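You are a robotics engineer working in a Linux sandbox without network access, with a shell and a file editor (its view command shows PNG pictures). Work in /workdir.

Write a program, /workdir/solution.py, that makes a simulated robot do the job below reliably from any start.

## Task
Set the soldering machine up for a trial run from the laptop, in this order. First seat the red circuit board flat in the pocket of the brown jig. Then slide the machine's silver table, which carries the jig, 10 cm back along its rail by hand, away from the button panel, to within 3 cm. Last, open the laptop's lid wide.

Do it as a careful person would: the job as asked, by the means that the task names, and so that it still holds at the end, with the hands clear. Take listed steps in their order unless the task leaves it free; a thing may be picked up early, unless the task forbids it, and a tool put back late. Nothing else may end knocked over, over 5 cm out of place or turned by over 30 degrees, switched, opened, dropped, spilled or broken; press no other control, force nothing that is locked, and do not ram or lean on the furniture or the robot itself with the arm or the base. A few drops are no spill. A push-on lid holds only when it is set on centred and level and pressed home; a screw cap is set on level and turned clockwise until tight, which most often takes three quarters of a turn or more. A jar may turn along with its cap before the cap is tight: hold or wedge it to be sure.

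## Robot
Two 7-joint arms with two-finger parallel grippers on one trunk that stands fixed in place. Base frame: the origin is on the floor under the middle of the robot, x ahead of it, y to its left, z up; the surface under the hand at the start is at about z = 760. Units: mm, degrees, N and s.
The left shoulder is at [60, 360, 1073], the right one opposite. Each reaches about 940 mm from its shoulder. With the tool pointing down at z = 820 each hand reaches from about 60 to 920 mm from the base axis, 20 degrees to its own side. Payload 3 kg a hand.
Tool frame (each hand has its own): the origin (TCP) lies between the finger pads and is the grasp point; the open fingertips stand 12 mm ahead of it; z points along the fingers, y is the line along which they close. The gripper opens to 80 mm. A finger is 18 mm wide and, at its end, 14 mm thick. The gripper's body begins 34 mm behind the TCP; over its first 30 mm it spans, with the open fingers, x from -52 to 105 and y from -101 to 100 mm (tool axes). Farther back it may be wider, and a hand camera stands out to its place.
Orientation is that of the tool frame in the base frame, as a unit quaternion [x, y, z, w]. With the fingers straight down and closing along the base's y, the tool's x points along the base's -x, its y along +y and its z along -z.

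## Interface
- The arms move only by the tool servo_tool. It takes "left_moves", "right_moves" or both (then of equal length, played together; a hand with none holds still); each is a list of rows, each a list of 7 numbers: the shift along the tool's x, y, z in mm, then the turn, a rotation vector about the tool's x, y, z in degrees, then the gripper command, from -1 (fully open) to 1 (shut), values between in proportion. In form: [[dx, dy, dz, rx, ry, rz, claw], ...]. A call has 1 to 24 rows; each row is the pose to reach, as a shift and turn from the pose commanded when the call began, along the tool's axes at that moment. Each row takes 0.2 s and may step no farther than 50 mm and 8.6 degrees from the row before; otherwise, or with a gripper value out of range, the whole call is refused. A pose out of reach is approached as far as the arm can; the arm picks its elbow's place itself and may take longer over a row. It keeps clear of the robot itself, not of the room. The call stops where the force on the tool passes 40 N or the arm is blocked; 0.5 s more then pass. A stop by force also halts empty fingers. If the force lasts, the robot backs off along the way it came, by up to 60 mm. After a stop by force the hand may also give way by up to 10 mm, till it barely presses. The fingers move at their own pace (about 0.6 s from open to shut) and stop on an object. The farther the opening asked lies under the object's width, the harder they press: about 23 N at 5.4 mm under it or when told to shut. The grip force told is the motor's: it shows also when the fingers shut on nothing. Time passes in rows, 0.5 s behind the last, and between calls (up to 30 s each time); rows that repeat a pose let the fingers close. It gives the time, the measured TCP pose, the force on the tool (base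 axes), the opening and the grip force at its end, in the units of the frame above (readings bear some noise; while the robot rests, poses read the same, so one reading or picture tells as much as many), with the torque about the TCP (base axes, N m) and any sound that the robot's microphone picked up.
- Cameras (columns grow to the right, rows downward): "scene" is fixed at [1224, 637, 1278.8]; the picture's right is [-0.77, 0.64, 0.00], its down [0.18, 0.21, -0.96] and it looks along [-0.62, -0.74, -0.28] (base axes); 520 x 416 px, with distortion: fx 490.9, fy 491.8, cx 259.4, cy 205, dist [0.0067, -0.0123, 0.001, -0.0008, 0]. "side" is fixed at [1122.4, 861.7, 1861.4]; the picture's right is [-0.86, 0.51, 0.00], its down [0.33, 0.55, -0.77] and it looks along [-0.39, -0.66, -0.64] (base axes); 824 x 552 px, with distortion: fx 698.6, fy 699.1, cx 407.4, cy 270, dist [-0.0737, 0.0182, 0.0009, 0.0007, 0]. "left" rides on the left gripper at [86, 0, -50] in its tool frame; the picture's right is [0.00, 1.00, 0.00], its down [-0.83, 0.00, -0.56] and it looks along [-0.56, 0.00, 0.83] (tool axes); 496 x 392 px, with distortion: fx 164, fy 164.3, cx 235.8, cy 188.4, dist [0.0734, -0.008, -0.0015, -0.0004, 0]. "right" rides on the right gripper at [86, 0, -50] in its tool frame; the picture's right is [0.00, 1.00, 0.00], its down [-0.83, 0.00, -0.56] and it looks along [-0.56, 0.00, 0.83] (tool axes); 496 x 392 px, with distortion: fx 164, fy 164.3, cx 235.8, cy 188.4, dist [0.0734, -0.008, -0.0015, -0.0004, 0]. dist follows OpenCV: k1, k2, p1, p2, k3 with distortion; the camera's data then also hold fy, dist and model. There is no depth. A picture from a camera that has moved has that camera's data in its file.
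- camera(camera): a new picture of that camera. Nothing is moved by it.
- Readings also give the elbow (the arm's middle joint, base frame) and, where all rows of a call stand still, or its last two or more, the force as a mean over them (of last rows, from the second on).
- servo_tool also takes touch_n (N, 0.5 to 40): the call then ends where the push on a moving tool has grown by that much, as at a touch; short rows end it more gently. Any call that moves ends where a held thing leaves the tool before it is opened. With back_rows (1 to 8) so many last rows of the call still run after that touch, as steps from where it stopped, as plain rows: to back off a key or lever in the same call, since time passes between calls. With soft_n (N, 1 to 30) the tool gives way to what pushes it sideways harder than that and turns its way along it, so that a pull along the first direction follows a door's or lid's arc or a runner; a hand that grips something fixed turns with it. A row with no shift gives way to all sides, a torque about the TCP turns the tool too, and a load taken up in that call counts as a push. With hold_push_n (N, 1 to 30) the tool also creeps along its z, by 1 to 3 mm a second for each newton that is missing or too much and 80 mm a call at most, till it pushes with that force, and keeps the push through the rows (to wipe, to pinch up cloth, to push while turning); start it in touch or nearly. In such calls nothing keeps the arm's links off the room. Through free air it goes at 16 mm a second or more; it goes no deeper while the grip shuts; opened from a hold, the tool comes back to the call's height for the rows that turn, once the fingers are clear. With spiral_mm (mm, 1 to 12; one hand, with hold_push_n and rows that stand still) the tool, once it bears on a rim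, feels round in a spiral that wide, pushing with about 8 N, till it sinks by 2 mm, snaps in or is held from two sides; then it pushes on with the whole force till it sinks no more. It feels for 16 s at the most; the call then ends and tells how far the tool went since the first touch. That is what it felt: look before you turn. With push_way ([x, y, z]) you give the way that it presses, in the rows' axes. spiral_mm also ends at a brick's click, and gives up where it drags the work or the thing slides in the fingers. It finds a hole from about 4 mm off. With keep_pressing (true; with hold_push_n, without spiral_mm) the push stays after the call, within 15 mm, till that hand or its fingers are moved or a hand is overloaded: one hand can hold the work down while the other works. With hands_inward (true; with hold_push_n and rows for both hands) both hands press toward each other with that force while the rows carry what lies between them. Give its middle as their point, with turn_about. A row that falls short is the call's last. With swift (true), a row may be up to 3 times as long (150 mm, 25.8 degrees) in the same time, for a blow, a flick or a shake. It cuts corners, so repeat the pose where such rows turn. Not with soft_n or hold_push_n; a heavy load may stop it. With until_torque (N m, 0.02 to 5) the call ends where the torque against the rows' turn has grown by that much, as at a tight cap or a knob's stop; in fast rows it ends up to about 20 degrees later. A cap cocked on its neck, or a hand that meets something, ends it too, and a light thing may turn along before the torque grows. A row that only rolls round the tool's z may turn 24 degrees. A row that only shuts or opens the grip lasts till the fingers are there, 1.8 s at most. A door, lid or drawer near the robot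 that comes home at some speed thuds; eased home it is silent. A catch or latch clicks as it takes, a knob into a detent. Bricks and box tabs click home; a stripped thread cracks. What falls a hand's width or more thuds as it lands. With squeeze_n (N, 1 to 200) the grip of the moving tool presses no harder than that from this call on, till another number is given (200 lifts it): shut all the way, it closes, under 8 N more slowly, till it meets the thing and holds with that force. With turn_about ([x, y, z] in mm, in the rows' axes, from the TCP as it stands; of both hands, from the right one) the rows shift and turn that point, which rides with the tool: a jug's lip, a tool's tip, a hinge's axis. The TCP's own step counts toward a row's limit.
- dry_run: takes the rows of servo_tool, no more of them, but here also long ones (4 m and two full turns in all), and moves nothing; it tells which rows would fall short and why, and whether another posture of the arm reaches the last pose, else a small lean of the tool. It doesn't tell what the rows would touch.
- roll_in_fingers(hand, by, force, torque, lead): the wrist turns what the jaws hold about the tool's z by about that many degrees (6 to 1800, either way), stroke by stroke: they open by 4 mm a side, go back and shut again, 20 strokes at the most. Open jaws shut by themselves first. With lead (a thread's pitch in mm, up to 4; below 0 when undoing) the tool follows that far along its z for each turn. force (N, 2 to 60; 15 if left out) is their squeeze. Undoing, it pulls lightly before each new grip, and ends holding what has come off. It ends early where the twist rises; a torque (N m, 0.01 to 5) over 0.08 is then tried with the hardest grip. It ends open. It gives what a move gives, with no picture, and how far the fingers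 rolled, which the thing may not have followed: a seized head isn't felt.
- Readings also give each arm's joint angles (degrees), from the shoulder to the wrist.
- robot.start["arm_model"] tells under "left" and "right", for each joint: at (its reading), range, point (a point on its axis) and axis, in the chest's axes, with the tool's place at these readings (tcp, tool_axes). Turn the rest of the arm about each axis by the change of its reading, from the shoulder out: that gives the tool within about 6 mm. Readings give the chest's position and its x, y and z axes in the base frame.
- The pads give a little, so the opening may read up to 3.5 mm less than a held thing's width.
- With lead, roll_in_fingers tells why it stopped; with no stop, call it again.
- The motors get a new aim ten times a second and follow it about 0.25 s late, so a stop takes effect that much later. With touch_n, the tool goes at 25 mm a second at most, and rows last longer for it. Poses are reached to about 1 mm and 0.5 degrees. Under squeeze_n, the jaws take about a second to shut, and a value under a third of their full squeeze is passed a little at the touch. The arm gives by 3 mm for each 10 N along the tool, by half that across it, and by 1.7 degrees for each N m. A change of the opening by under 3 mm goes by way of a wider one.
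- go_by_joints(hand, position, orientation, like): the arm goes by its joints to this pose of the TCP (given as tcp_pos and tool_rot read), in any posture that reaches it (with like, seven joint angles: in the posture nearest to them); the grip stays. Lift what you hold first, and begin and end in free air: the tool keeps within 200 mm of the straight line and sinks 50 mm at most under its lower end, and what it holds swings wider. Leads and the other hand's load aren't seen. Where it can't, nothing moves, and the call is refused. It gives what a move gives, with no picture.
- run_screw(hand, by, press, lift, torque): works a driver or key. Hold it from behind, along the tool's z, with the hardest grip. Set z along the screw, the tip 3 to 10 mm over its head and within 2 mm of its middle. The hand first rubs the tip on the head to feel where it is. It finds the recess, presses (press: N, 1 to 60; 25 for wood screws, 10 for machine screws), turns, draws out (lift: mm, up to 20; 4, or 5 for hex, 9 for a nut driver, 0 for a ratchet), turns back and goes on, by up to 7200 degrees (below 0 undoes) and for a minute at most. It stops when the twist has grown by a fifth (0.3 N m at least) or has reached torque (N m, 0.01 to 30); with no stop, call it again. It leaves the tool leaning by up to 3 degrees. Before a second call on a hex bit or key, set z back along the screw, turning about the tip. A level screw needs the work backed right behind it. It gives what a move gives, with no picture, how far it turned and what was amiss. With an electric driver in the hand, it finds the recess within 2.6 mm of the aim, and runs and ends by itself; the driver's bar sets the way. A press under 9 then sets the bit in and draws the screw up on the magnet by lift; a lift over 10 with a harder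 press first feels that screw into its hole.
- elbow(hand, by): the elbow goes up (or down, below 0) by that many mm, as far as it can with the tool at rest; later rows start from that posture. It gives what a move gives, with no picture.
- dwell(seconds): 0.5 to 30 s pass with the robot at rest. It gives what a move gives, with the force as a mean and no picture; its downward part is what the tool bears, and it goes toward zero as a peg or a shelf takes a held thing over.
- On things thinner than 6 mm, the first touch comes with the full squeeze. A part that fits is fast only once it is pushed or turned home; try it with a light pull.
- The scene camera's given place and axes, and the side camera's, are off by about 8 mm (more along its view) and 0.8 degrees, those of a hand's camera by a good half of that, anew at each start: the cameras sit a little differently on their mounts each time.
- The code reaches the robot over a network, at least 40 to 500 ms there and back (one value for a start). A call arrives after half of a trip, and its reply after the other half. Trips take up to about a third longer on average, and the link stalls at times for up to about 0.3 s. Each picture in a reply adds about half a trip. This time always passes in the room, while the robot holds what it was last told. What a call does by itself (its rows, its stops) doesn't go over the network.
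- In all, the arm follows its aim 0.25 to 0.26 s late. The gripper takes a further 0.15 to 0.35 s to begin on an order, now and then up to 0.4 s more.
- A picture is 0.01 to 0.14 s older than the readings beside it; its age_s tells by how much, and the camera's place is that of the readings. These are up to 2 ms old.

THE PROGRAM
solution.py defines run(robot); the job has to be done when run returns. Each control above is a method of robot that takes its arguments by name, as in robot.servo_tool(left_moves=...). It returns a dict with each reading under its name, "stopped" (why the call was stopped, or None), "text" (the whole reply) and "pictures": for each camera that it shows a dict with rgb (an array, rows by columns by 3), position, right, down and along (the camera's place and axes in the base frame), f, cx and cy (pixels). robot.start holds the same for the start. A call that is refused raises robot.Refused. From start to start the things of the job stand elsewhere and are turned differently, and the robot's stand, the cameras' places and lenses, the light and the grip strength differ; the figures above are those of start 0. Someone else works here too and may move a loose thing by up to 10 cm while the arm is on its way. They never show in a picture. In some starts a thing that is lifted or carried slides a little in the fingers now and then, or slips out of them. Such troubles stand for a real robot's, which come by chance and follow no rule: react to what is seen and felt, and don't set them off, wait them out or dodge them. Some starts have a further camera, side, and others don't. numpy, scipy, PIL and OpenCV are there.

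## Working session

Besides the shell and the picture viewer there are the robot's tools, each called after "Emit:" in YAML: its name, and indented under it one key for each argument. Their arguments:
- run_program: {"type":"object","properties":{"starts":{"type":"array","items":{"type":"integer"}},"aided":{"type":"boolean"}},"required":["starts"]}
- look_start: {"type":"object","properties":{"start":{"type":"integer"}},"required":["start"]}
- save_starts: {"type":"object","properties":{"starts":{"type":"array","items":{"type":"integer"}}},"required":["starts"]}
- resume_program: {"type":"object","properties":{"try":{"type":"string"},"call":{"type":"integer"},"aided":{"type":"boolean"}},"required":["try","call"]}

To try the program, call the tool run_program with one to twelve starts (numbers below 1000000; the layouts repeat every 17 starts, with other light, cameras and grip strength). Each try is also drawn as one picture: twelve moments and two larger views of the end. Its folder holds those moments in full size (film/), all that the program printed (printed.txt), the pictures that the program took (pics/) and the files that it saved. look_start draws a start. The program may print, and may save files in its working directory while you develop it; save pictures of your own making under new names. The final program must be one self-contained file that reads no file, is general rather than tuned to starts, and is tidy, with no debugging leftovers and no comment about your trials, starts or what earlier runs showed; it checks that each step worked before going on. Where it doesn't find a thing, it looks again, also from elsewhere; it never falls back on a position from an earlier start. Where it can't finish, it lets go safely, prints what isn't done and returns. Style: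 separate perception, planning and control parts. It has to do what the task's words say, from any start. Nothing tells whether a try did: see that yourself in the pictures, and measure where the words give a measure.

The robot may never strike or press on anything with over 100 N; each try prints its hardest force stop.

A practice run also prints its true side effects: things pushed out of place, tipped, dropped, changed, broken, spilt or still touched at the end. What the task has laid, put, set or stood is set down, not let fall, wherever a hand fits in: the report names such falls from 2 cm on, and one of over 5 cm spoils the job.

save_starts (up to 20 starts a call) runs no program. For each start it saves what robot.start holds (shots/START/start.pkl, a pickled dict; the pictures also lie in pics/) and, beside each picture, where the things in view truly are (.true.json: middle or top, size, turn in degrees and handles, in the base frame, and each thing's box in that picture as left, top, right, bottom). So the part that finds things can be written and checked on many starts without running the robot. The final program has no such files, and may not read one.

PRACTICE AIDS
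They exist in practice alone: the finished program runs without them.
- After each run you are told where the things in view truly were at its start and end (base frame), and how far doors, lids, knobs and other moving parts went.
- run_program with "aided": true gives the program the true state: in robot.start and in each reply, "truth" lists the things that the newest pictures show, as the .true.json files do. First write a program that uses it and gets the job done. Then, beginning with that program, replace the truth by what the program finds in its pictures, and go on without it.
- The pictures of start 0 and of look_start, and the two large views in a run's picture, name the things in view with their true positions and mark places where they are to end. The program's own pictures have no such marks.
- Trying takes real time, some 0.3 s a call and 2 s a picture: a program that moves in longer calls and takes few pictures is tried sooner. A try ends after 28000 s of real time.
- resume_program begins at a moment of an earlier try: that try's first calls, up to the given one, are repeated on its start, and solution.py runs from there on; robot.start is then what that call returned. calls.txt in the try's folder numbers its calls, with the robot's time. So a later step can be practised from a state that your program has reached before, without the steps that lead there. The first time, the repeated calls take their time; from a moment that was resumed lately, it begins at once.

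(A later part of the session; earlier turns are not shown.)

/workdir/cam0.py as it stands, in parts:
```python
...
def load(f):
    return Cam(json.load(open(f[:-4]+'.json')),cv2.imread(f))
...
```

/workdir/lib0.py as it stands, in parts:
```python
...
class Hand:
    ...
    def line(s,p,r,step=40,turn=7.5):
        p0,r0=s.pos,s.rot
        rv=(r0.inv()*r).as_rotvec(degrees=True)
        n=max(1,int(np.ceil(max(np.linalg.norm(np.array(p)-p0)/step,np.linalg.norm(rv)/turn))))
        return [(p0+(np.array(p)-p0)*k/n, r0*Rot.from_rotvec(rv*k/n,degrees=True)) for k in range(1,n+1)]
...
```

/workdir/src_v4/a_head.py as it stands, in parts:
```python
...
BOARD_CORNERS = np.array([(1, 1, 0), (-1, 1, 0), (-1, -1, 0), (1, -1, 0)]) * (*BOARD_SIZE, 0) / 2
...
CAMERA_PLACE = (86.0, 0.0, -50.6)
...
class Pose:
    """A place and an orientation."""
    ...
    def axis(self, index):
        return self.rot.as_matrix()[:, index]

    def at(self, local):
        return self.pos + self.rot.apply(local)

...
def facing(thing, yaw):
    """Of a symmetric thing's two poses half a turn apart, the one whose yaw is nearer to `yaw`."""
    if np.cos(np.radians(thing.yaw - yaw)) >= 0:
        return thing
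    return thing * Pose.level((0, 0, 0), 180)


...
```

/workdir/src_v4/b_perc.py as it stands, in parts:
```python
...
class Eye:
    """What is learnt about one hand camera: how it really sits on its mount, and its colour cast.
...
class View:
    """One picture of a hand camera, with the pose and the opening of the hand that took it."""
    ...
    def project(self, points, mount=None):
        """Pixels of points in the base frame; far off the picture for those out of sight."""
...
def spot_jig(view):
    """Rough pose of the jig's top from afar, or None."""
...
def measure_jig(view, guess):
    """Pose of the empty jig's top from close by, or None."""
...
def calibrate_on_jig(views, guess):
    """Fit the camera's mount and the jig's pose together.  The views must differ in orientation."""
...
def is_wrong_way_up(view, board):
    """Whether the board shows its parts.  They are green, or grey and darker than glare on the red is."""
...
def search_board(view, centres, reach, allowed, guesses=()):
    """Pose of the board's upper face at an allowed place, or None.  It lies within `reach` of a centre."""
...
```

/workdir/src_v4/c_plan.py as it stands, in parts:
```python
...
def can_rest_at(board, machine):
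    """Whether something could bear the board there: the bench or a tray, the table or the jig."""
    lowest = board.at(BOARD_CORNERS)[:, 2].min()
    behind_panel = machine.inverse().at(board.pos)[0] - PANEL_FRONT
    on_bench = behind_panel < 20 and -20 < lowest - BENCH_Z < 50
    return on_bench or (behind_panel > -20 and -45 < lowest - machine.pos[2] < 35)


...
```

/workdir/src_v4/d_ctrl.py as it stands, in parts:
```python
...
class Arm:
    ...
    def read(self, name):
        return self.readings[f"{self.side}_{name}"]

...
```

View /workdir/v/a.png

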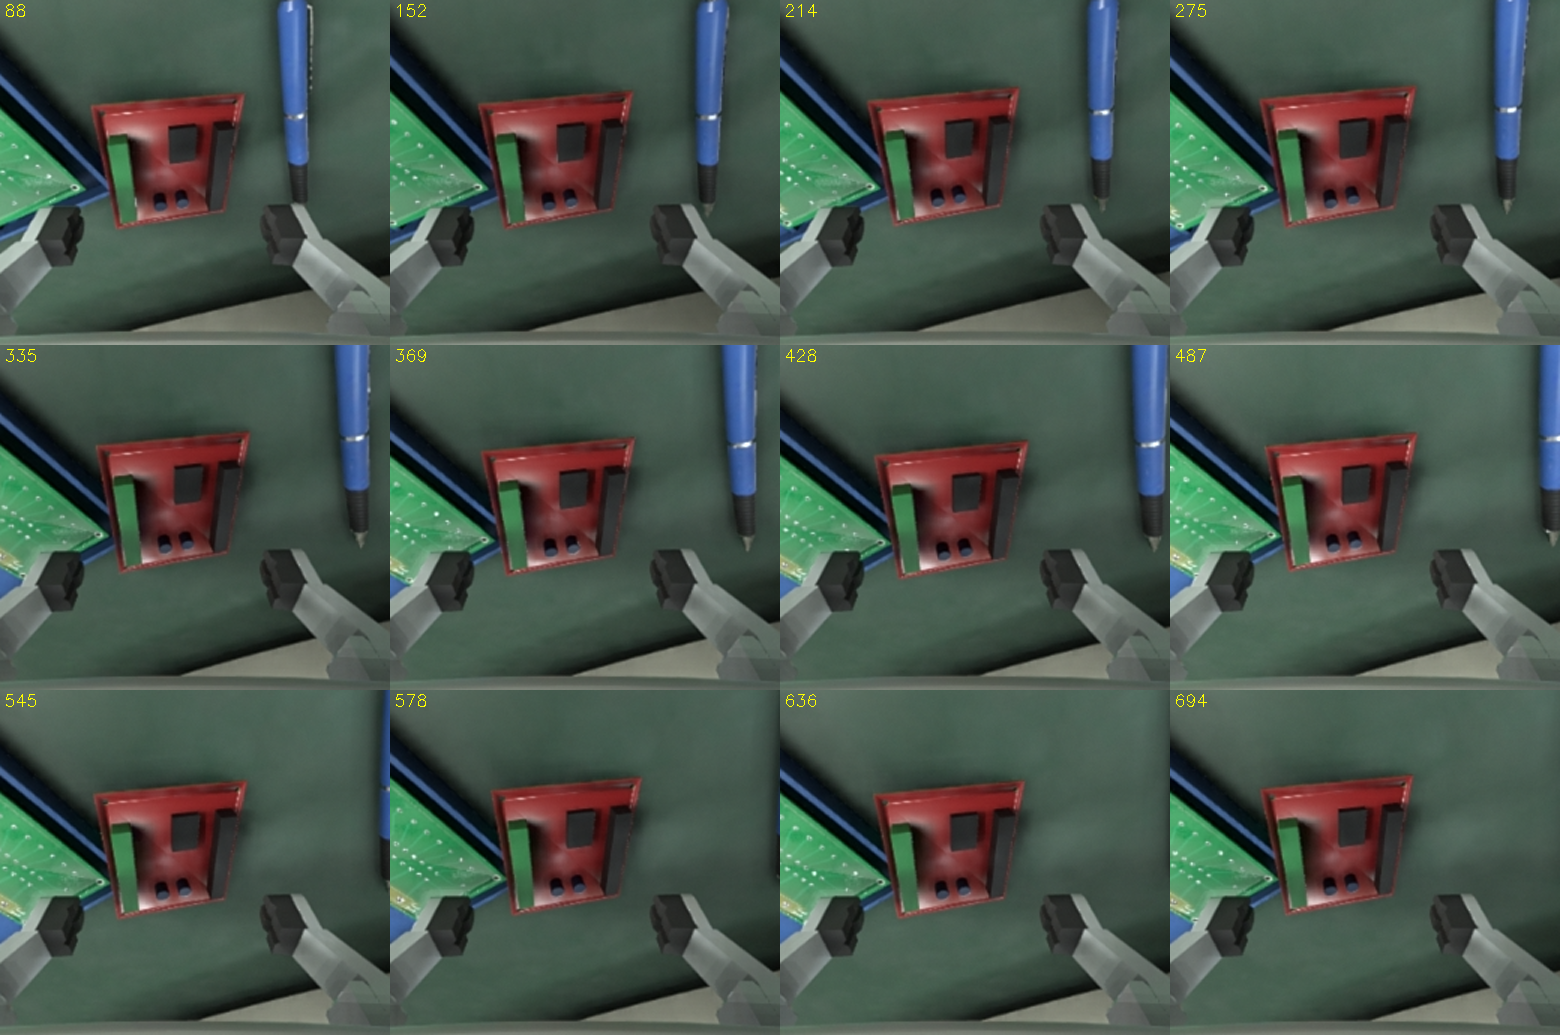

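```bash
cd /workdir; cat src/a_head.py src/b_perc.py
```

```text
"""Set the soldering machine up: seat the red board, slide the table back, open the laptop.

The left hand does the board and the table, the right hand the laptop.  Everything is found with
the hand cameras and by touch.  Units are mm, degrees and N, in the robot's base frame.
"""
import contextlib
import itertools
from dataclasses import dataclass

import cv2
import numpy as np
from scipy.optimize import least_squares
from scipy.spatial.transform import Rotation

UP = np.array([0.0, 0.0, 1.0])
BENCH_Z = 760.0

# Shapes of the things.  A size is (along the thing's x, along its y).
BOARD_SIZE = (88.0, 72.0)
BOARD_HEIGHT = 12.0
BOARD_THICKNESS = 2.8
BOARD_CORNERS = np.array([(1, 1, 0), (-1, 1, 0), (-1, -1, 0), (1, -1, 0)]) * (*BOARD_SIZE, 0) / 2
JIG_SIZE = (114.0, 95.0)
POCKET_SIZE = (91.3, 75.4)
JIG_NOTCHES = (15.0, 23.0)
JIG_HEIGHT = 32.0
TABLE_HEIGHT = 180.0
LID_SIZE = (212.0, 318.0)
LID_THICKNESS = 8.0
LAPTOP_HEIGHT = 35.0
HINGE_RADIUS = 203.5
HINGE_DEPTH = 5.0
SCREEN_SIZE = (171.0, 298.0)
SCREEN_RADIUS = 108.5

# The gripper, in its tool frame.
FINGERTIP = 12.0
FINGER_WIDTH = 18.0
FINGER_THICKNESS = 14.0
FULL_GAP = 80.0
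CAMERA_PLACE = (86.0, 0.0, -50.6)
BODY_CORNERS = np.array(list(itertools.product((-52.0, 105.0), (-101.0, 101.0), (-34.0, -64.0))))


class Failure(Exception):
    """A step could not be done."""


@dataclass(frozen=True)
class Pose:
    """A place and an orientation."""
    pos: np.ndarray
    rot: Rotation

    @staticmethod
    def level(pos, yaw):
        return Pose(np.array(pos, float), Rotation.from_euler("z", yaw, degrees=True))

    @property
    def yaw(self):
        x = self.axis(0)
        return float(np.degrees(np.arctan2(x[1], x[0])))

    @property
    def tilt(self):
        return float(np.degrees(np.arccos(min(1.0, abs(self.axis(2)[2])))))

    def axis(self, index):
        return self.rot.as_matrix()[:, index]

    def at(self, local):
        return self.pos + self.rot.apply(local)

    def levelled(self):
        return Pose.level(self.pos, self.yaw)

    def shifted(self, shift):
        return Pose(self.pos + shift, self.rot)

    def at_height(self, height):
        return Pose(np.array([*self.pos[:2], height]), self.rot)

    def backed(self, distance):
        return self.shifted(-distance * self.axis(2))

    def inverse(self):
        return Pose(-self.rot.inv().apply(self.pos), self.rot.inv())

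    def __mul__(self, other):
        return Pose(self.at(other.pos), self.rot * other.rot)

    def distance(self, other):
        return float(np.linalg.norm(self.pos - other.pos))

    def angle(self, other):
        return float(np.degrees((self.rot.inv() * other.rot).magnitude()))


def facing(thing, yaw):
    """Of a symmetric thing's two poses half a turn apart, the one whose yaw is nearer to `yaw`."""
    if np.cos(np.radians(thing.yaw - yaw)) >= 0:
        return thing
    return thing * Pose.level((0, 0, 0), 180)


def lid_pose(hinge, angle):
    """The lid's frame at an opening angle: the hinge's frame, turned about its y."""
    return hinge * Pose(np.zeros(3), Rotation.from_euler("y", angle, degrees=True))


# ======================================================================================
# Perception
# ======================================================================================

MOUNT_SIGMA = np.array([0.5, 0.5, 0.5, 4.0, 4.0, 7.0])
JIG_CONTRAST = (2.5, -1.0, -1.0)
BOARD_CONTRAST = (1.0, -1.0, 0.0)
LID_CONTRAST = (0.5, 0.0, 0.5)
# A held board shows its red side face to the camera, and so seems to lie a little nearer to it.
SIDE_FACE_SHIFT = np.array([-0.9, 0.0, 0.0])


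class Eye:
    """What is learnt about one hand camera: how it really sits on its mount, and its colour cast.

    The bias is the level shift between the places told of the camera and of the hand.  The cast is
    read off the gripper's grey housing, which fills the bottom of each picture.
    """

    def __init__(self, picture, tool):
        offset, along = picture["position"] - tool.at(CAMERA_PLACE), np.array(picture["along"])
        self.bias = offset - along * offset[2] / along[2]
        self.mount = np.zeros(6)
        housing = picture["rgb"][-len(picture["rgb"]) // 14:].reshape(-1, 3) + 1.0
        self.gains = 1 / np.median(housing / housing.mean(1, keepdims=True), 0)


class View:
    """One picture of a hand camera, with the pose and the opening of the hand that took it."""

    def __init__(self, picture, eye, tool, gap):
        self.eye, self.tool = eye, tool
        self.rgb = (picture["rgb"] * eye.gains).astype(np.float32)
        axes = np.array([picture["right"], picture["down"], picture["along"]], float).T
        self.camera = Pose(picture["position"] - eye.bias, Rotation.from_matrix(axes))
        self.focal = np.array([picture["f"], picture.get("fy", picture["f"])])
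        self.centre = np.array([picture["cx"], picture["cy"]])
        self.distortion = np.array(picture.get("dist", np.zeros(5)), float)
        self.clear = np.zeros(self.rgb.shape[:2], np.float32)
        self.clear[2:int(0.9 * len(self.clear)), 2:-2] = 1
        for side in (-1, 1):
            tip = [(x, side * (gap / 2 + y), z) for x in (-10, 10) for y in (-1, 15) for z in (-8, 13)]
            root = [(x, side * (gap / 2 + y), -30) for x in (-12, 12) for y in (3, 28)]
            self.hide(tool.at(tip + root))

    def project(self, points, mount=None):
        """Pixels of points in the base frame; far off the picture for those out of sight."""
        mount = self.eye.mount if mount is None else mount
        camera = self.camera * Pose(mount[3:], Rotation.from_rotvec(mount[:3], degrees=True))
        local = (np.asarray(points) - camera.pos) @ camera.rot.as_matrix()
        depth = np.maximum(local[..., 2], 1e-3)
        x, y = local[..., 0] / depth, local[..., 1] / depth
        hidden = x * x + y * y > 4.5
        x, y = np.where(hidden, 0.0, x), np.where(hidden, 0.0, y)
        k1, k2, p1, p2, k3 = self.distortion
        r2 = x * x + y * y
        radial = 1 + r2 * (k1 + r2 * (k2 + r2 * k3))
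        bent = np.stack([x * radial + 2 * p1 * x * y + p2 * (r2 + 2 * x * x),
                         y * radial + 2 * p2 * x * y + p1 * (r2 + 2 * y * y)], -1)
        return np.where(hidden[..., None], -1000.0, bent * self.focal + self.centre)

    @staticmethod
    def sample(image, pixels):
        grid = pixels.reshape(pixels.shape[0], -1, 2).astype(np.float32)
        return cv2.remap(image, grid[..., 0], grid[..., 1], cv2.INTER_LINEAR).reshape(pixels.shape[:-1])

    def contrast(self, weights):
        return self.rgb @ np.float32(weights)

    def excess(self, channel, other):
        """By what share one colour channel exceeds another, for each pixel."""
        soft = cv2.GaussianBlur(self.rgb, (0, 0), 0.8)
        return (soft[..., channel] - soft[..., other]) / (np.maximum(soft[..., channel], soft[..., other]) + 15)

    def redness(self):
        """By what share red exceeds both green and blue: high for pure red, but not for pink."""
        return np.minimum(self.excess(0, 1), self.excess(0, 2))

    def hide(self, corners):
        """Leave out of all later measurements what lies behind a solid with these corners."""
        hull = cv2.convexHull(np.int32(self.project(corners)))
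        cv2.fillConvexPoly(self.clear, hull, 0)
        cv2.polylines(self.clear, [hull], True, 0, 4 if self.eye.mount.any() else 12)


def ramp(values, no, yes):
    """Evidence from -1 (at `no`) to 1 (at `yes`)."""
    return np.clip(2 * (values - no) / (yes - no) - 1, -1, 1).astype(np.float32)


def search_level(view, evidence, centre, reach, step, yaws, size):
    """Best level placement of a rectangle near `centre` and at its height.

    The evidence should be 1 on the shape and -1 around it.  Gives the pose and a score up to 1.
    """
    margin = 0.15 * min(size)
    radius = int(np.hypot(*size) / 2 / step + margin / step) + 1
    span = np.arange(-int(reach / step) - radius, int(reach / step) + radius + 1) * step
    grid = np.stack([*np.meshgrid(span, span, indexing="ij"), np.zeros((len(span),) * 2)], -1) + centre
    plan = view.sample(evidence * view.clear, view.project(grid))
    gx, gy = np.meshgrid(*[np.arange(-radius, radius + 1) * step] * 2, indexing="ij")
    best = (None, -1.0)
    for yaw in yaws:
        c, s = np.cos(np.radians(yaw)), np.sin(np.radians(yaw))
        x, y = np.abs(c * gx + s * gy), np.abs(c * gy - s * gx)
        shape = (x < size[0] / 2) & (y < size[1] / 2)
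        around = (x < size[0] / 2 + margin) & (y < size[1] / 2 + margin) & ~shape
        stencil = np.float32(shape / shape.sum() - around / around.sum()) / 2
        scores = cv2.matchTemplate(plan, stencil, cv2.TM_CCORR)
        i, j = np.unravel_index(scores.argmax(), scores.shape)
        if scores[i, j] > best[1]:
            best = (Pose.level(grid[i + radius, j + radius], yaw), float(scores[i, j]))
    return best


def outline(size, spacing, notches=(0.0, 0.0), outward=1):
    """Points on a rectangle's sides, rows of: place, direction along the side, direction off the face."""
    rows = []
    for axis, sign in itertools.product((0, 1), (-1, 1)):
        along, across = np.eye(3)[axis], sign * np.eye(3)[1 - axis]
        half = size[axis] / 2 - spacing
        for t in np.linspace(-half, half, int(2 * half / spacing) + 1):
            if not notches[axis] or abs(t) > notches[axis] / 2 + spacing:
                rows.append([t * along + size[1 - axis] / 2 * across, along, outward * across])
    return np.array(rows)


JIG_OUTSIDE = outline(JIG_SIZE, 3.0, JIG_NOTCHES)
JIG_OUTLINE = np.concatenate([JIG_OUTSIDE, outline(POCKET_SIZE, 3.0, JIG_NOTCHES, -1)])
BOARD_OUTLINE = outline(BOARD_SIZE, 2.5)
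BOARD_FACE = np.array(list(itertools.product(np.linspace(-0.9, 0.9, 20), repeat=2))) @ np.diag(BOARD_CORNERS[0])[:2]
LID_OUTLINE = outline(LID_SIZE, 10.0)


def find_edges(view, image, pose, model, reach, mount):
    """Where the picture falls off most steeply across each model edge, within `reach` mm.

    Gives the model points that were seen, their edge pixels and normals, and how many were in sight.
    """
    points = pose.at(model[:, 0])
    pixels = view.project(points, mount)
    along = view.project(points + pose.rot.apply(model[:, 1]), mount) - pixels
    off = view.project(points + pose.rot.apply(model[:, 2]), mount) - pixels
    along /= np.linalg.norm(along, axis=1, keepdims=True) + 1e-9
    normal = np.stack([-along[:, 1], along[:, 0]], 1)
    scale = (normal * off).sum(1)
    normal *= np.sign(scale)[:, None]
    limit = np.clip(reach * np.abs(scale), 2.0, 25.0)[:, None]
    steps = np.arange(-np.ceil(limit.max()) - 2, np.ceil(limit.max()) + 2.1, 0.5)
    line = pixels[:, None] + steps[None, :, None] * normal[:, None]
    profile = np.mean([view.sample(image, line + t * along[:, None]) for t in (-2, -1, 0, 1, 2)], 0)
    fall = -np.gradient(cv2.GaussianBlur(profile, (9, 1), 1.5), axis=1)
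    window = np.abs(steps) <= limit
    peak = np.where(window, fall * (1 - 0.4 * (steps / limit) ** 2), -np.inf).argmax(1)
    rows = np.arange(len(peak))
    before, top, after = (fall[rows, peak + k] for k in (-1, 0, 1))
    offset = steps[peak] + 0.25 * np.clip((after - before) / np.maximum(2 * top - before - after, 1e-6), -2, 2)
    found = pixels + offset[:, None] * normal
    in_sight = np.minimum(view.sample(view.clear, pixels), view.sample(view.clear, found)) > 0.99
    seen = in_sight & (top > 1.2) & (top >= before) & (top >= after)
    return model[seen, 0], found[seen], normal[seen], int(in_sight.sum())


def fit_outline(views, contrast, model, guess, sigma, reaches, calibrate=False):
    """Refine a pose until the model's edges lie on those of the pictures.

    `sigma` tells how far the guess may be off: shifts, then turns, along the thing's own axes.
    With `calibrate` the camera's mount is fitted too.  Gives the pose, the mount, and the share of
    the outline in sight that lies on an edge.
    """
    images = [view.contrast(contrast) for view in views]
    known_mount = views[0].eye.mount
    sigma = np.concatenate([sigma, MOUNT_SIGMA]) if calibrate else np.array(sigma, float)
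    state = np.concatenate([np.zeros(6), known_mount]) if calibrate else np.zeros(6)

    def unpack(values):
        moved = guess * Pose(values[:3], Rotation.from_rotvec(values[3:6], degrees=True))
        return moved, values[6:] if calibrate else known_mount

    def misses(values, edges):
        pose, mount = unpack(values)
        return np.concatenate([((view.project(pose.at(points), mount) - found) * normal).sum(1)
                               for view, (points, found, normal, _) in zip(views, edges) if len(points)])

    def cost(values, edges, slack):
        miss = misses(values, edges)
        robust = np.sign(miss) * slack * np.sqrt(np.log1p((miss / slack) ** 2))
        return np.concatenate([robust, values / sigma])

    for reach in reaches:
        pose, mount = unpack(state)
        edges = [find_edges(view, image, pose, model, reach, mount) for view, image in zip(views, images)]
        if sum(len(found[0]) for found in edges) < 20:
            return guess, known_mount, 0.0
        slack = max(0.4, reach / 4)
        state = least_squares(cost, state, args=(edges, slack), x_scale=sigma, method="lm", xtol=1e-4).x
    in_sight = max(sum(found[3] for found in edges), len(views) * len(model) / 2)
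    return (*unpack(state), float((np.abs(misses(state, edges)) < 1.0).sum() / in_sight))


def brown_evidence(view):
    warm = view.excess(0, 1)
    return np.minimum(np.minimum(ramp(warm, 0.04, 0.12), ramp(warm, 0.5, 0.4)),
                      np.minimum(ramp(view.excess(1, 2), -0.1, -0.03), ramp(view.excess(1, 2), 0.35, 0.25)))


def spot_jig(view):
    """Rough pose of the jig's top from afar, or None."""
    middle = BENCH_Z + TABLE_HEIGHT + 0.7 * JIG_HEIGHT
    centre = np.array([*(view.tool.pos[:2] + (150, 0)), middle])
    pose, score = search_level(view, brown_evidence(view), centre, 330, 4.0, range(-90, 90, 6),
                               (JIG_SIZE[0] + 12, JIG_SIZE[1] + 4))
    return facing(pose, 0.0).shifted(0.3 * JIG_HEIGHT * UP) if score > 0.6 else None


def measure_jig(view, guess):
    """Pose of the empty jig's top from close by, or None."""
    yaws = guess.yaw + np.arange(-44, 45, 2)
    found, _ = search_level(view, brown_evidence(view), guess.pos, 120, 2.0, yaws, JIG_SIZE)
    fits = [fit_outline([view], JIG_CONTRAST, JIG_OUTLINE, found * Pose.level((x, y, 0), 0),
                        (5, 5, 6, 0.4, 0.4, 3), (5, 3, 1.5)) for x in (-7, 0, 7, 14) for y in (-5, 0, 5)]
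    pose, _, quality = max(fits, key=lambda fit: fit[2])
    print('DBG   mjig', round(quality, 2))
    return pose.levelled() if quality > 0.65 else None


def calibrate_on_jig(views, guess):
    """Fit the camera's mount and the jig's pose together.  The views must differ in orientation."""
    eye, points = views[0].eye, JIG_OUTSIDE[::10, 0]
    sightings = [(view, measure_jig(view, guess)) for view in views]
    sightings = [(view, view.project(seen.at(points))) for view, seen in sightings if seen]
    if len(sightings) < 3:
        return None

    def misses(values):
        placed = (guess * Pose.level(values[:3], values[3])).at(points)
        return np.concatenate([(view.project(placed, values[4:]) - pixels).ravel() for view, pixels in sightings]
                              + [values[4:] / MOUNT_SIGMA])

    rough = least_squares(misses, np.zeros(10), loss="soft_l1").x
    eye.mount = rough[4:]
    pose, eye.mount, quality = fit_outline(views, JIG_CONTRAST, JIG_OUTLINE, guess * Pose.level(rough[:3], rough[3]),
                                           (10, 10, 10, 0.02, 0.02, 3), (3, 2, 1.2, 1.2), calibrate=True)
    print('DBG   calib', round(quality, 2))
    return pose.levelled() if quality > 0.6 else None


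def red_evidence(view):
    """Red by its hue, and by its strength as well: shaded brown has nearly the hue of glossy red."""
    redness = view.redness()
    strength = cv2.GaussianBlur(view.contrast(BOARD_CONTRAST), (0, 0), 0.8)
    vivid = strength[(redness > 0.5) & (view.clear > 0)]
    full = np.percentile(vivid, 70) if len(vivid) > 100 else 100.0
    return np.minimum(ramp(redness, 0.15, 0.4), ramp(strength, 0.15 * full, 0.65 * full))


def patch_poses(view, evidence):
    """The poses, however tilted, at which the board would cover one of the patches of evidence."""
    patches = cv2.morphologyEx(np.uint8(evidence * view.clear > 0), cv2.MORPH_CLOSE, np.ones((3, 3), np.uint8))
    lens = np.array([[view.focal[0], 0, view.centre[0]], [0, view.focal[1], view.centre[1]], [0, 0, 1]])
    for contour in cv2.findContours(patches, cv2.RETR_EXTERNAL, cv2.CHAIN_APPROX_SIMPLE)[0]:
        corners = cv2.convexHull(contour, clockwise=True)[:, 0]
        if len(corners) < 4 or cv2.contourArea(corners) < 200:
            continue
        while len(corners) > 4:
            corners = max((np.delete(corners, k, 0) for k in range(len(corners))), key=cv2.contourArea)
        for first in (0, 1):
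            _, turns, places, _ = cv2.solvePnPGeneric(BOARD_CORNERS, np.roll(corners, first, 0).astype(float), lens,
                                                      view.distortion, flags=cv2.SOLVEPNP_IPPE)
            for turn, place in zip(turns, places):
                if np.isfinite(turn).all() and np.isfinite(place).all():
                    yield view.camera * Pose(place.ravel(), Rotation.from_rotvec(turn.ravel()))


def fit_board(view, start):
    """The board's pose near a starting pose, and how well it explains the picture, up to 1."""
    pose, _, quality = fit_outline([view], BOARD_CONTRAST, BOARD_OUTLINE, start, (8, 8, 8, 5, 5, 5), (9, 5, 2.5, 1.2))
    redness = np.percentile(view.sample(view.redness(), view.project(pose.at(BOARD_FACE))), 75)
    return pose, quality if redness > 0.33 else 0.0


def is_wrong_way_up(view, board):
    """Whether the board shows its parts.  They are green, or grey and darker than glare on the red is."""
    pixels = view.project(board.at(BOARD_FACE))
    red, redness, clear = (view.sample(image, pixels)
                           for image in (view.contrast((1, 0, 0)), view.excess(0, 1), view.clear))
    parts = (redness < -0.04) | ((redness < 0.06) & (red < np.median(red)))
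    print('DBG   parts', (parts & (clear > 0.99)).mean())
    return (parts & (clear > 0.99)).mean() > 0.09


def search_board(view, centres, reach, allowed, guesses=()):
    """Pose of the board's upper face at an allowed place, or None.  It lies within `reach` of a centre."""
    red = red_evidence(view)
    starts = [search_level(view, red, centre, reach, 2.0 if reach < 150 else 4.0, range(first, first + 90, 6),
                           BOARD_SIZE)[0] for centre in centres for first in (-45, 45)]
    fits = [fit_board(view, start) for start in (*guesses, *starts, *patch_poses(view, red))]
    fits = [(pose, quality - pose.tilt / 400) for pose, quality in fits
            if allowed(pose) and (quality > 0.7 or quality > 0.55 and is_wrong_way_up(view, pose))]
    print('DBG   search', [(ps(p), round(q, 2)) for p, q in sorted(fits, key=lambda fit: -fit[1])[:1]])
    return max(fits, key=lambda fit: fit[1])[0] if fits else None


def measure_board(view, guess, reach, turn=30.0):
    """Exact pose of the board's upper face, or None.  It is within `reach` and `turn` of the guess."""
    def near(found):
        return found.distance(guess) < reach and facing(found, guess.yaw).angle(guess) < turn

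    pose, quality = fit_board(view, guess)
    print('DBG   fit', round(quality, 2))
    if quality < 0.82 or not near(pose):
        pose = search_board(view, [guess.pos], reach, near, [guess])
    return pose and facing(pose, guess.yaw)


def board_in_hand(view, held):
    """The held board's pose in the tool frame, as the picture shows it now midway between the fingers."""
    seen = measure_board(view, view.tool * held, 25)
    seen = seen and view.tool.inverse() * seen
    print('DBG held', ps(seen))
    return seen.shifted(SIDE_FACE_SHIFT) if seen and abs(seen.pos[1]) < 3.0 else held


def remeasure_jig(view, guess, model, least_quality=0.5):
    """Pose of the jig's top by some of its edges, from a guess that is good to a few mm, or None."""
    pose, _, quality = fit_outline([view], JIG_CONTRAST, model, guess, (3, 3, 0.5, 0.2, 0.2, 2), (6, 3, 1.2))
    print('DBG   jigfit', round(quality, 2), ps(pose))
    return pose.levelled() if quality > least_quality else None


def track_jig(view, jig):
    """The jig's pose as seen past the held board, or the known one if too little of it shows."""
    seen = remeasure_jig(view, jig, JIG_OUTLINE)
    return seen.at_height(jig.pos[2]) if seen else jig


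def measure_laptop(view):
    """Pose of the shut lid's top, x pointing away from the robot to the hinge, or None."""
    green, brightness = view.excess(1, 0), view.rgb.mean(2)
    bench = np.median(brightness[green > 0.08]) if (green > 0.08).any() else 60.0
    silver = np.minimum(ramp(np.abs(green), 0.13, 0.05), ramp(brightness, 1.1 * bench, 1.6 * bench))
    centre = np.array([*(view.tool.pos[:2] + (130, 0)), BENCH_Z + LAPTOP_HEIGHT])
    pose, score = search_level(view, silver, centre, 300, 5.0, range(-60, 61, 3), (LID_SIZE[0] + 15, LID_SIZE[1]))
    if score < 0.65:
        return None
    pose, _, quality = fit_outline([view], LID_CONTRAST, LID_OUTLINE, pose.shifted(8 * pose.axis(0)),
                                   (10, 10, 4, 0.3, 0.3, 3), (14, 8, 4))
    return pose.levelled() if quality > 0.5 else None


def measure_lid_angle(view, hinge):
    """How far the lid stands open, or None: its lit screen is bright or blue, unlike what is around it."""
    blue = np.minimum(ramp(view.excess(2, 0), 0.07, 0.17), ramp(view.excess(1, 0), 0.05, 0.15))
    blue = np.minimum(blue, ramp(view.rgb[..., 2], 70, 110))
    brightest = np.percentile(view.rgb[..., 2], 99)
    lit = np.maximum(blue, ramp(view.rgb[..., 2], 0.8 * brightest, 0.97 * brightest))
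    x, y = np.meshgrid(*[np.linspace(-0.62, 0.62, 50)] * 2)
    inside = np.maximum(np.abs(x), np.abs(y)) < 0.5
    points = np.stack([x * SCREEN_SIZE[0] - SCREEN_RADIUS, y * SCREEN_SIZE[1], 0 * x + HINGE_DEPTH - LID_THICKNESS], -1)
    best = (None, 0.35)
    for angle in range(40, 141):
        pixels = view.project(lid_pose(hinge, angle).at(points.reshape(-1, 3))).reshape(*x.shape, 2)
        light = view.sample(lit * view.clear, pixels)
        score = (light[inside].mean() - light[~inside].mean()) / 2
        if score > best[1] and (view.sample(blue, pixels)[inside] > 0).mean() > 0.08:
            best = (angle, score)
    print('DBG   lid', best)
    return best[0]
```

```bash
cd /workdir; cat stress7.py; cat mk.sh final.sh ed.py spy.py
```

```text
# ---- dev only: lay the board the wrong way up first on every other start; no laptop
_seat=seat_board
def seat_board(arm,helper,machine):
    for _ in range(4):
        try:
            board=find_board(arm,machine,BOARD_LOOKOUTS)
            held=pick_board(arm,board,machine,False)
            turn_board_over(arm,helper,held,board.levelled()); break
        except BoardLost: print('DBG lost0'); let_go(arm)
    print('DBG ---- flipped')
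    return _seat(arm,helper,machine)
def open_laptop(arm): raise Failure('stress end')
cat src/[a-e]_*.py spy.py $@ > solution.py
cat src/[a-e]_*.py | grep -v "print('DBG" > solution.py
def sub(f,old,new):
    s=open(f).read(); assert s.count(old)==1,(f,old,s.count(old)); open(f,'w').write(s.replace(old,new))
def between(f,a,b,new):
    s=open(f).read(); i=s.index(a); j=s.index(b,i) if b else len(s); open(f,'w').write(s[:i]+new+s[j:])
A,B,C,D,E=['src/'+n+'.py' for n in('a_head','b_perc','c_plan','d_ctrl','e_job')]

import pickle as _pk, traceback as _tb
class _Spy:
    def __init__(s,r): s._r=r; s.log=[('start',{},r.start)]; s.start=r.start; s.Refused=r.Refused
    def __getattr__(s,n):
        f=getattr(s._r,n)
        def g(**kw):
            o=f(**kw); s.log.append((n,kw,o)); return o
        return g
_run=run
def run(robot):
    import sys, io
    s=_Spy(robot); old=sys.stdout; sys.stdout=open('log.txt','w')
    try: _run(s)
    except Exception: old.write(_tb.format_exc()[-900:])
    finally:
        sys.stdout.close(); sys.stdout=old; _pk.dump(s.log,open('log.pkl','wb'))
def ps(p): return 'None' if not p else '%s yaw %.2f tilt %.2f'%(np.round(p.pos,2),p.yaw,p.tilt)
np.set_printoptions(suppress=True)
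```

```bash
cd /workdir; cat runs/042_start246/pics/088_left.json; cat > off.py <<'E'
import json,cv2,numpy as np,io,contextlib
src=''.join(open(f'src/{n}.py').read() for n in('a_head','b_perc','c_plan','d_ctrl','e_job'))
src='\n'.join(l for l in src.split('\n') if "print('DBG" not in l)
exec(src)
def ps(p): return 'None' if not p else '%s yaw %.1f tilt %.1f'%(np.round(p.pos,1),p.yaw,p.tilt)
np.set_printoptions(suppress=True,linewidth=200)
def pic(run,n):
    f=f'runs/{run}/pics/{n:03d}_left'
    d=json.load(open(f+'.json')); d['rgb']=cv2.imread(f+'.png')[...,::-1].copy(); d['position']=np.array(d['position']); return d
def toolof(d):
    C=np.array([d['right'],d['down'],d['along']]).T
    a=np.radians(34.0); T=np.array([[0,1,0],[-np.cos(a),0,-np.sin(a)],[-np.sin(a),0,np.cos(a)]]).T
    R=Rotation.from_matrix(C@T.T); return Pose(d['position']-R.apply(CAMERA_PLACE),R)
def setup(run):
    import glob
    ns=sorted(int(f.split('/')[-1][:3]) for f in glob.glob(f'runs/{run}/pics/*left.png'))
    d=pic(run,0); eye=Eye(d,toolof(d))
    V=lambda n:View(pic(run,n),eye,toolof(pic(run,n)),80)
    jig=spot_jig(V(ns[1])); jig=measure_jig(V(ns[2]),jig); jig=calibrate_on_jig([V(n) for n in ns[2:7]],jig)
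    return V,jig,ns
E
cat > d24.py <<'E'
from off import *
V,jig,ns=setup('042_start246'); print(ps(jig))
b=None
for n in [85,88,152,214,275,335,369,428,487,545,578,636,694]:
    v=V(n); b=search_board(v,[np.array([*v.tool.pos[:2],772])],145,lambda p:can_rest_at(p,jig)); b=facing(b,-127+180)
    print(n,ps(b),b.axis(2).round(2),b.at(BOARD_CORNERS)[:,2].round(1),is_wrong_way_up(v,b))
E
python3 d24.py
```

```text
{"position": [463.3, 313.2, 856.3], "right": [0.474, 0.8806, -0.0029], "down": [0.7286, -0.3903, 0.5628], "along": [0.4945, -0.2688, -0.8266], "f": 164.0, "cx": 235.8, "cy": 188.4, "fy": 164.3, "dist": [0.0734, -0.008, -0.0015, -0.0004, 0], "model": "radial", "age_s": 0.117}[779.8 218.5 971.2] yaw 0.3 tilt 0.0
85 [537.  272.9 770.4] yaw -27.9 tilt 8.5 [0.08 0.13 0.99] [764.7 765.5 776.2 775.3] True
88 [537.  273.2 769.8] yaw -28.0 tilt 9.8 [0.08 0.15 0.99] [763.6 763.6 775.9 775.9] True
152 [531.7 265.8 770.4] yaw -28.0 tilt 10.9 [0.09 0.17 0.98] [763.6 763.6 777.1 777.2] True
214 [528.7 262.8 770.8] yaw -29.2 tilt 11.5 [0.1  0.17 0.98] [763.6 763.8 778.1 777.9] True
275 [526.9 259.9 770.7] yaw -30.2 tilt 11.1 [0.09 0.17 0.98] [763.8 763.6 777.5 777.7] True
335 [525.8 254.6 771.1] yaw -34.8 tilt 11.6 [0.12 0.16 0.98] [763.7 763.9 778.4 778.2] True
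369 [524.9 253.2 770.8] yaw -34.6 tilt 11.1 [0.11 0.16 0.98] [763.9 763.9 777.7 777.7] True
428 [522.3 247.8 771.3] yaw -35.5 tilt 11.5 [0.12 0.16 0.98] [764.  764.1 778.5 778.4] True
487 [517.2 241.8 771.3] yaw -35.2 tilt 11.7 [0.12 0.16 0.98] [763.9 764.1 778.6 778.4] True
545 [513.7 238.1 771. ] yaw -34.9 tilt 11.5 [0.11 0.17 0.98] [764.  763.7 778.1 778.3] True
578 [512.4 235.4 770.9] yaw -33.8 tilt 11.1 [0.11 0.16 0.98] [764.  763.9 777.8 777.9] True
636 [509.8 230.9 770.8] yaw -35.2 tilt 11.5 [0.11 0.16 0.98] [763.6 763.6 777.9 777.9] True
694 [506.8 226.2 771.1] yaw -35.7 tilt 11.7 [0.12 0.16 0.98] [763.6 763.9 778.5 778.3] True
```

```bash
cd /workdir; cat > d25.py <<'E'
from off import *
V,jig,ns=setup('042_start246')
ims=[]
for n in [3,49,81,88,152]:
    v=V(n); im=cv2.resize(pic('042_start246',n)['rgb'][...,::-1],None,fx=3,fy=3,interpolation=cv2.INTER_CUBIC)
    P=v.project(np.array([(550,320,765),(550,345,765.)]))*3+1
    for p,c in zip(P,((0,255,255),(255,0,255))): cv2.circle(im,tuple(int(x) for x in p),4,c,-1)
    x,y=P[0].astype(int); r=100 if n<85 else 200; ims.append(cv2.resize(im[max(0,y-r):y+r,x-r:x+r],(300,300)))
cv2.imwrite('v/a.png',np.hstack(ims))
E
python3 d25.py
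```

```text
(no output)
```

View /workdir/v/a.png

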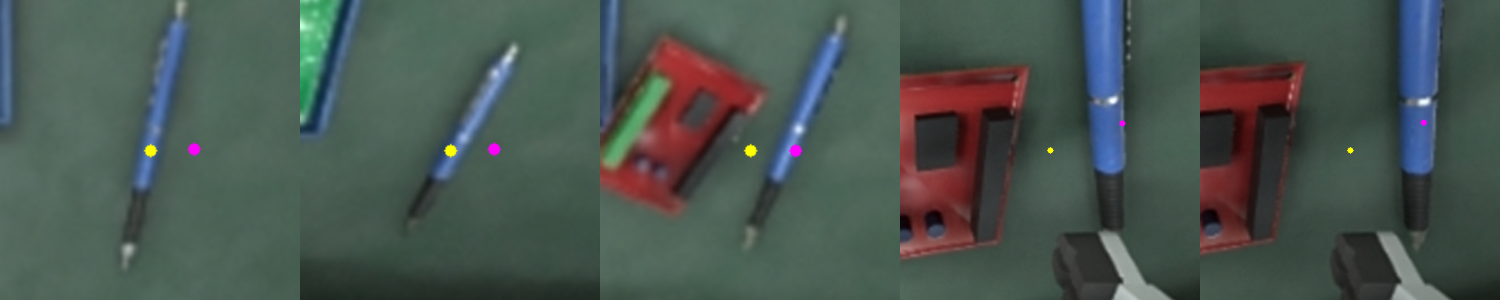

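```bash
cd /workdir; ls shots | tr '\n' ' '; python3 - <<'E'
import json,glob
for s in range(17):
    fs=glob.glob(f'shots/{s}/pics/*.true.json')
    T={}
    for f in fs:
        d=json.load(open(f)); d=d if isinstance(d,list) else d.get('things',d)
        for t in d:
            T.setdefault((t['name'],tuple(t.get('size',[]))),t)
    if s==0:
        for k,t in T.items(): print({a:b for a,b in t.items() if a not in('box',)})
    g=lambda n:[(t.get('centre') or t.get('top'),t.get('yaw')) for k,t in T.items() if k[0]==n]
    print(s,'jig',g('board jig'),'pen',g('pen'),'tray',g('blue board tray'),'table',g('sliding table'))
E
cat > d26.py <<'E'
from off import *
V,jig,ns=setup('042_start246')
ims=[]
for n,z in ((81,765),(81,830),(3,940)):
    v=V(n); xs=np.arange(380,900,1.0); ys=np.arange(-120,480,1.0)
    G=np.stack([*np.meshgrid(xs,ys,indexing='ij'),np.full((len(xs),len(ys)),z)],-1)
    P=v.project(G).astype(np.float32); im=cv2.remap(pic('042_start246',n)['rgb'][...,::-1].copy(),P[...,0],P[...,1],cv2.INTER_CUBIC)
    for x in range(400,900,100): cv2.putText(im,str(x),(0,x-380),0,0.4,(0,255,255)); cv2.line(im,(30,x-380),(45,x-380),(0,255,255))
    for y in range(-100,480,100): cv2.putText(im,str(y),(y+120,12),0,0.4,(0,255,255)); cv2.line(im,(y+120,14),(y+120,25),(0,255,255))
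    ims.append(im)
cv2.imwrite('v/a.png',np.hstack(ims))
E
python3 d26.py
```

```text
0 1 10 11 12 13 14 15 16 2 3 4 5 6 7 8 9 {'name': 'circuit board', 'centre': [265.0, 26.0, 766.0], 'size': [72.0, 88.0, 12.0], 'yaw': 71.0, 'tilt': 0, 'foot_top_z': [760.0, 772.0]}
{'name': 'jig pocket', 'top': [780.0, 270.0, 960.0], 'size': [74.0, 90.0], 'yaw': -90.0}
{'name': 'sliding table', 'centre': [854.0, 250.0, 929.0], 'moves': 'slides', 'axis': [1.0, 0.0, 0.0], 'now': -0.0, 'shut_open': [0.0, 380.0]}
{'name': 'laptop lid', 'centre': [802.0, -265.0, 791.0], 'handles': [[710.0, -231.0, 791.0]], 'moves': 'turns', 'axis': [0.35, 0.94, 0.0], 'pivot': [901.0, -301.0, 790.0], 'now': -0.0, 'shut_open': [0.0, 135.0]}
{'name': 'board jig', 'centre': [780.0, 270.0, 956.0], 'size': [95.0, 114.0, 32.0], 'yaw': -90.0, 'tilt': 0, 'foot_top_z': [940.0, 972.0]}
{'name': 'blue in button', 'centre': [695.0, 237.0, 844.0], 'handles': [[692.0, 237.0, 844.0]], 'moves': 'slides', 'axis': [1.0, 0.0, 0.0], 'now': -0.0, 'shut_open': [0.0, 3.0]}
{'name': 'yellow reset button', 'centre': [695.0, 211.0, 812.0], 'handles': [[692.0, 211.0, 812.0]], 'moves': 'slides', 'axis': [1.0, 0.0, 0.0], 'now': -0.0, 'shut_open': [0.0, 3.0]}
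{'name': 'white out button', 'centre': [695.0, 237.0, 812.0], 'handles': [[692.0, 237.0, 812.0]], 'moves': 'slides', 'axis': [1.0, 0.0, 0.0], 'now': -0.0, 'shut_open': [0.0, 3.0]}
{'name': 'table power switch', 'centre': [695.0, 27.0, 816.0], 'handles': [[692.0, 26.0, 816.0]], 'moves': 'turns', 'axis': [0.0, 0.0, 1.0], 'pivot': [697.0, 27.0, 816.0], 'now': 12.0, 'shut_open': [-12.0, 12.0]}
{'name': 'red emergency stop', 'centre': [681.0, -2.0, 822.0], 'handles': [[677.0, -2.0, 822.0]], 'moves': 'slides', 'axis': [1.0, 0.0, 0.0], 'now': 0.0, 'shut_open': [0.0, 6.0]}
{'name': 'blue board tray', 'centre': [535.0, 122.0, 766.0], 'size': [280.0, 112.0, 12.0], 'yaw': -90.0, 'tilt': 0, 'foot_top_z': [760.0, 772.0]}
0 jig [([780.0, 270.0, 956.0], -90.0)] pen [] tray [([535.0, 122.0, 766.0], -90.0)] table [([854.0, 250.0, 929.0], None)]
1 jig [([780.0, 170.0, 956.0], -90.0)] pen [] tray [] table [([853.0, 150.0, 929.0], None)]
2 jig [([780.0, 170.0, 956.0], -90.0)] pen [] tray [] table [([853.0, 150.0, 929.0], None)]
3 jig [([780.0, 320.0, 956.0], -90.0)] pen [([550.0, 420.0, 765.0], -8.0)] tray [([535.0, 249.0, 766.0], -90.0)] table [([854.0, 300.0, 929.0], None)]
4 jig [([780.0, 320.0, 956.0], -90.0)] pen [] tray [] table [([854.0, 300.0, 929.0], None)]
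5 jig [([780.0, 170.0, 956.0], -90.0)] pen [] tray [([535.0, -15.0, 766.0], -90.0)] table [([853.0, 150.0, 929.0], None)]
6 jig [([780.0, 220.0, 956.0], -90.0)] pen [] tray [] table [([854.0, 200.0, 929.0], None)]
7 jig [([780.0, 170.0, 956.0], -90.0)] pen [] tray [] table [([853.0, 150.0, 929.0], None)]
8 jig [([780.0, 220.0, 956.0], -90.0)] pen [] tray [] table [([854.0, 200.0, 929.0], None)]
9 jig [([780.0, 320.0, 956.0], -90.0)] pen [] tray [] table [([854.0, 300.0, 929.0], None)]
10 jig [([780.0, 220.0, 956.0], -90.0)] pen [] tray [] table [([853.0, 200.0, 929.0], None)]
11 jig [([780.0, 220.0, 956.0], -90.0)] pen [] tray [] table [([853.0, 200.0, 929.0], None)]
12 jig [([780.0, 320.0, 956.0], -90.0)] pen [] tray [([386.0, 200.0, 766.0], -90.0)] table [([853.0, 300.0, 929.0], None)]
13 jig [([780.0, 320.0, 956.0], -90.0)] pen [] tray [] table [([854.0, 300.0, 929.0], None)]
14 jig [([780.0, 170.0, 956.0], -90.0)] pen [] tray [] table [([853.0, 150.0, 929.0], None)]
15 jig [([780.0, 270.0, 956.0], -90.0)] pen [] tray [] table [([853.0, 250.0, 929.0], None)]
16 jig [] pen [] tray [] table [([853.0, 200.0, 929.0], None)]
```

View /workdir/v/a.png

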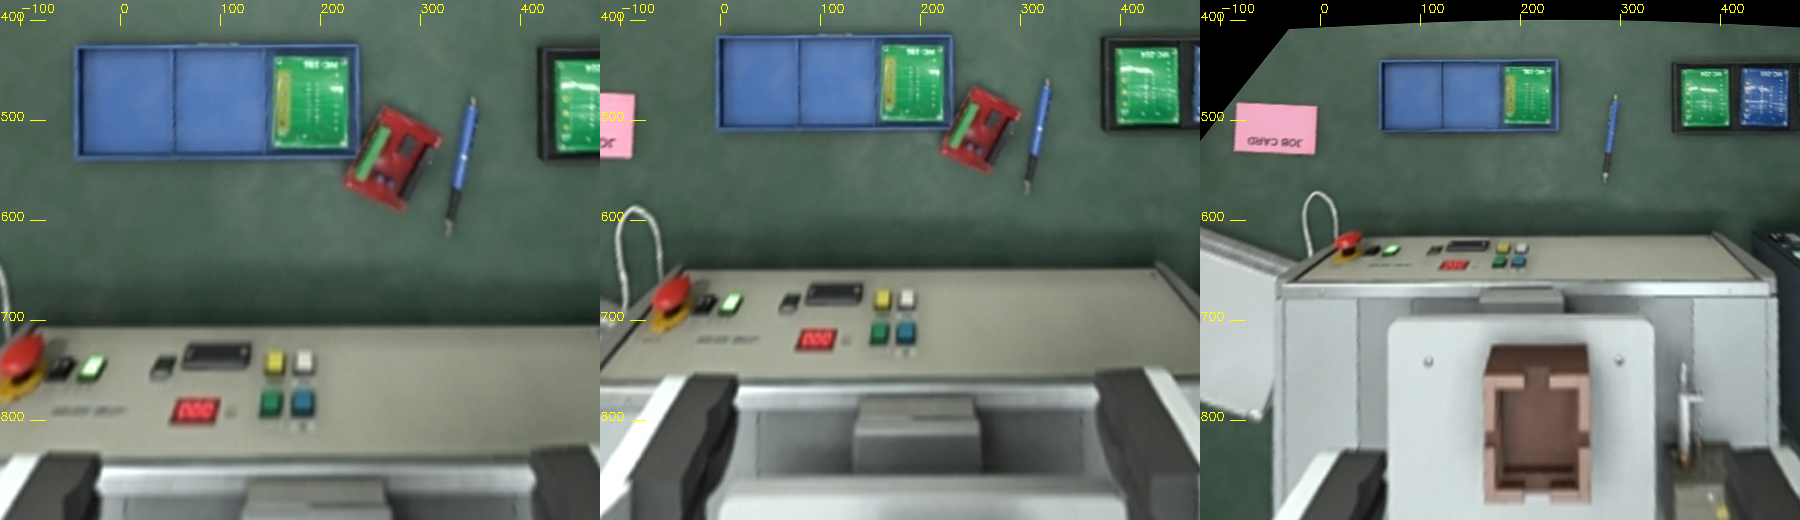

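```bash
cd /workdir; cat stress5.py stress6.py; cat summ.py; for r in runs/04[0-2]_*; do echo -n "$r $(wc -l < $r/calls.txt); "; done
```

```text
# ---- dev only: let the board go at a random row of the route's last stretch before the edge
import random as _rnd
_carry=carry; _drops=[]; ATTEMPTS=24; _N=5
def _tb_(arm):
    o=arm.robot.camera(camera='scene'); T=o.get('truth',[])+arm.robot.camera(camera=arm.side).get('truth',[])
    b=[(t['centre'],t['yaw'],t['tilt']) for t in T if t['name']=='circuit board' and t['size'][2]==12][:1]
    return b+[(t['name'],t['centre'],t['yaw'],t['tilt']) for t in T if t['name'] in('pen','blue board tray')][:2]
def carry(arm,*goals,step=40.0):
    if len(goals)>1 and goals[-1].pos[0]>700 and len(_drops)<_N and holds_board(arm) and arm.side=='left':
        if len(goals)==2:
            front=goals[-1].shifted(FRONT_SPOT); goals=[arm.pose.at_height(LOW_CARRY_Z),front.at_height(LOW_CARRY_Z),front,goals[-1]]
        R=_rnd.Random(int(arm.eye.gains[0]*1e7)+len(_drops))
        poses=interpolate(arm.pose,goals,step,8.0)+[goals[-1]]
        ok=[i for i,p in enumerate(poses) if 500<p.pos[0]<610 and i>0 and p.pos[2]<1000]
        k=R.choice(ok); _drops.append(k); poses=poses[:k+3]
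        if len(poses)>24: arm.play(poses[:-20]); k-=len(poses)-20; poses=poses[-20:]
        rows=arm._rows(arm.pose,poses)
        for r in rows['left_moves'][max(k-1,0):]: r[6]=-1.0
        arm.readings.update(arm.robot.servo_tool(**rows)); arm.opening=FULL_GAP
        arm.readings.update(arm.robot.dwell(seconds=1.0))
        print('DBG DROP',poses[k].pos.round(),_tb_(arm))
        raise BoardLost
    _carry(arm,*goals,step=step)
def slide_table(arm,jig): raise Failure('stress end')

# ---- dev only: the jig is believed elsewhere; the board is let go askew above the pocket
import random as _rnd
_route=carry_route; _lower=lower_board; _S={'n':0}
def _tb_(arm):
    T=arm.robot.camera(camera=arm.side).get('truth',[])
    return [(t['name'][:7],t['centre'],t['yaw'],t['tilt']) for t in T if t['name']=='board jig' or t['name']=='circuit board' and t['size'][2]==12]
def _lie(jig):
    if 'lie' not in _S:
        R=_rnd.Random(int(jig.pos[0]*1e5)); a=R.uniform(0,6.28); d=R.uniform(10,100)
        _S['lie']=Pose.level((max(-100,min(25,d*np.cos(a))),d*np.sin(a),0),R.uniform(-25,25)); _S['R']=R
        print('DBG LIE',ps(_S['lie']))
    return jig*_S['lie']
def carry_route(tool,held,jig): return _route(tool,held,jig if _S['n'] else _lie(jig))
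def lower_board(arm,jig,held):
    if _S['n']: return _lower(arm,jig,held)
    jig=_lie(jig); R=_S['R']
    held,view=look_past_board(arm,held)
    if not remeasure_jig(view,jig,JIG_OUTLINE,least_quality=0.35):
        jig=follow_jig(arm,held,jig); held,view=look_past_board(arm,held)
    jig=track_jig(view,jig); print('DBG JIG',ps(jig)); _S['n']=1; _S['jig']=jig
    s=R.choice((-1,1))
    off=(R.uniform(-2,2),s*R.uniform(3.5,7),R.uniform(-2,2)) if R.random()<0.7 else (s*R.uniform(5,9),R.uniform(-2,2),R.uniform(-3,3))
    arm.feel(to_seat(arm.pose,arm.pose*held,jig*Pose.level((off[0],off[1],0),off[2]),R.uniform(12,22)),force=3.0,step=4.0)
    arm.set_opening(FULL_GAP); arm.shift(25*UP)
    print('DBG DROP',np.round(off,1),_tb_(arm))
    return jig
def open_laptop(arm): raise Failure('stress end')
import pickle,sys,glob,numpy as np,re
for d in sorted(glob.glob(f'runs/{sys.argv[1]}_start*'),key=lambda d:int(d.split('start')[1])):
    t=open(d+'/log.txt').read().split('\n'); log=pickle.load(open(d+'/log.pkl','rb'))
    ev=[f"slip@{k}{[round(x) for x in o['left_tcp_pos']]}" for k,(n,kw,o) in enumerate(log) if 'left the tool' in (o.get('stopped') or '')]
    g=lambda key:[l[4+len(key):].strip() for l in t if l.startswith('DBG '+key)]
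    F=max(np.linalg.norm(o[s+'_contact_force']) for n,kw,o in log for s in('left','right') if s+'_contact_force' in o)
    print(d.split('/')[1],[l for l in t if l][-1][:90].split(':')[0] if 'Done' in t[-2] else t[-2],'| n',len(log),'lost',len(g('lost')),ev,'close',len(g('close')),'low',len(g('lower')),'seat',g('seat'),'blk',len(g('blocked')),'ang',[a.split()[0] for a in g('angle')],'F',round(F))
runs/040_start233 77; runs/040_start236 74; runs/040_start240 73; runs/041_start235 76; runs/041_start237 75; runs/042_start241 90; runs/042_start242 101; runs/042_start243 90; runs/042_start244 97; runs/042_start245 89; runs/042_start246 688; runs/042_start247 91; runs/042_start248 95; runs/042_start249 110; runs/042_start250 106; runs/042_start251 88; runs/042_start252 88; 
```

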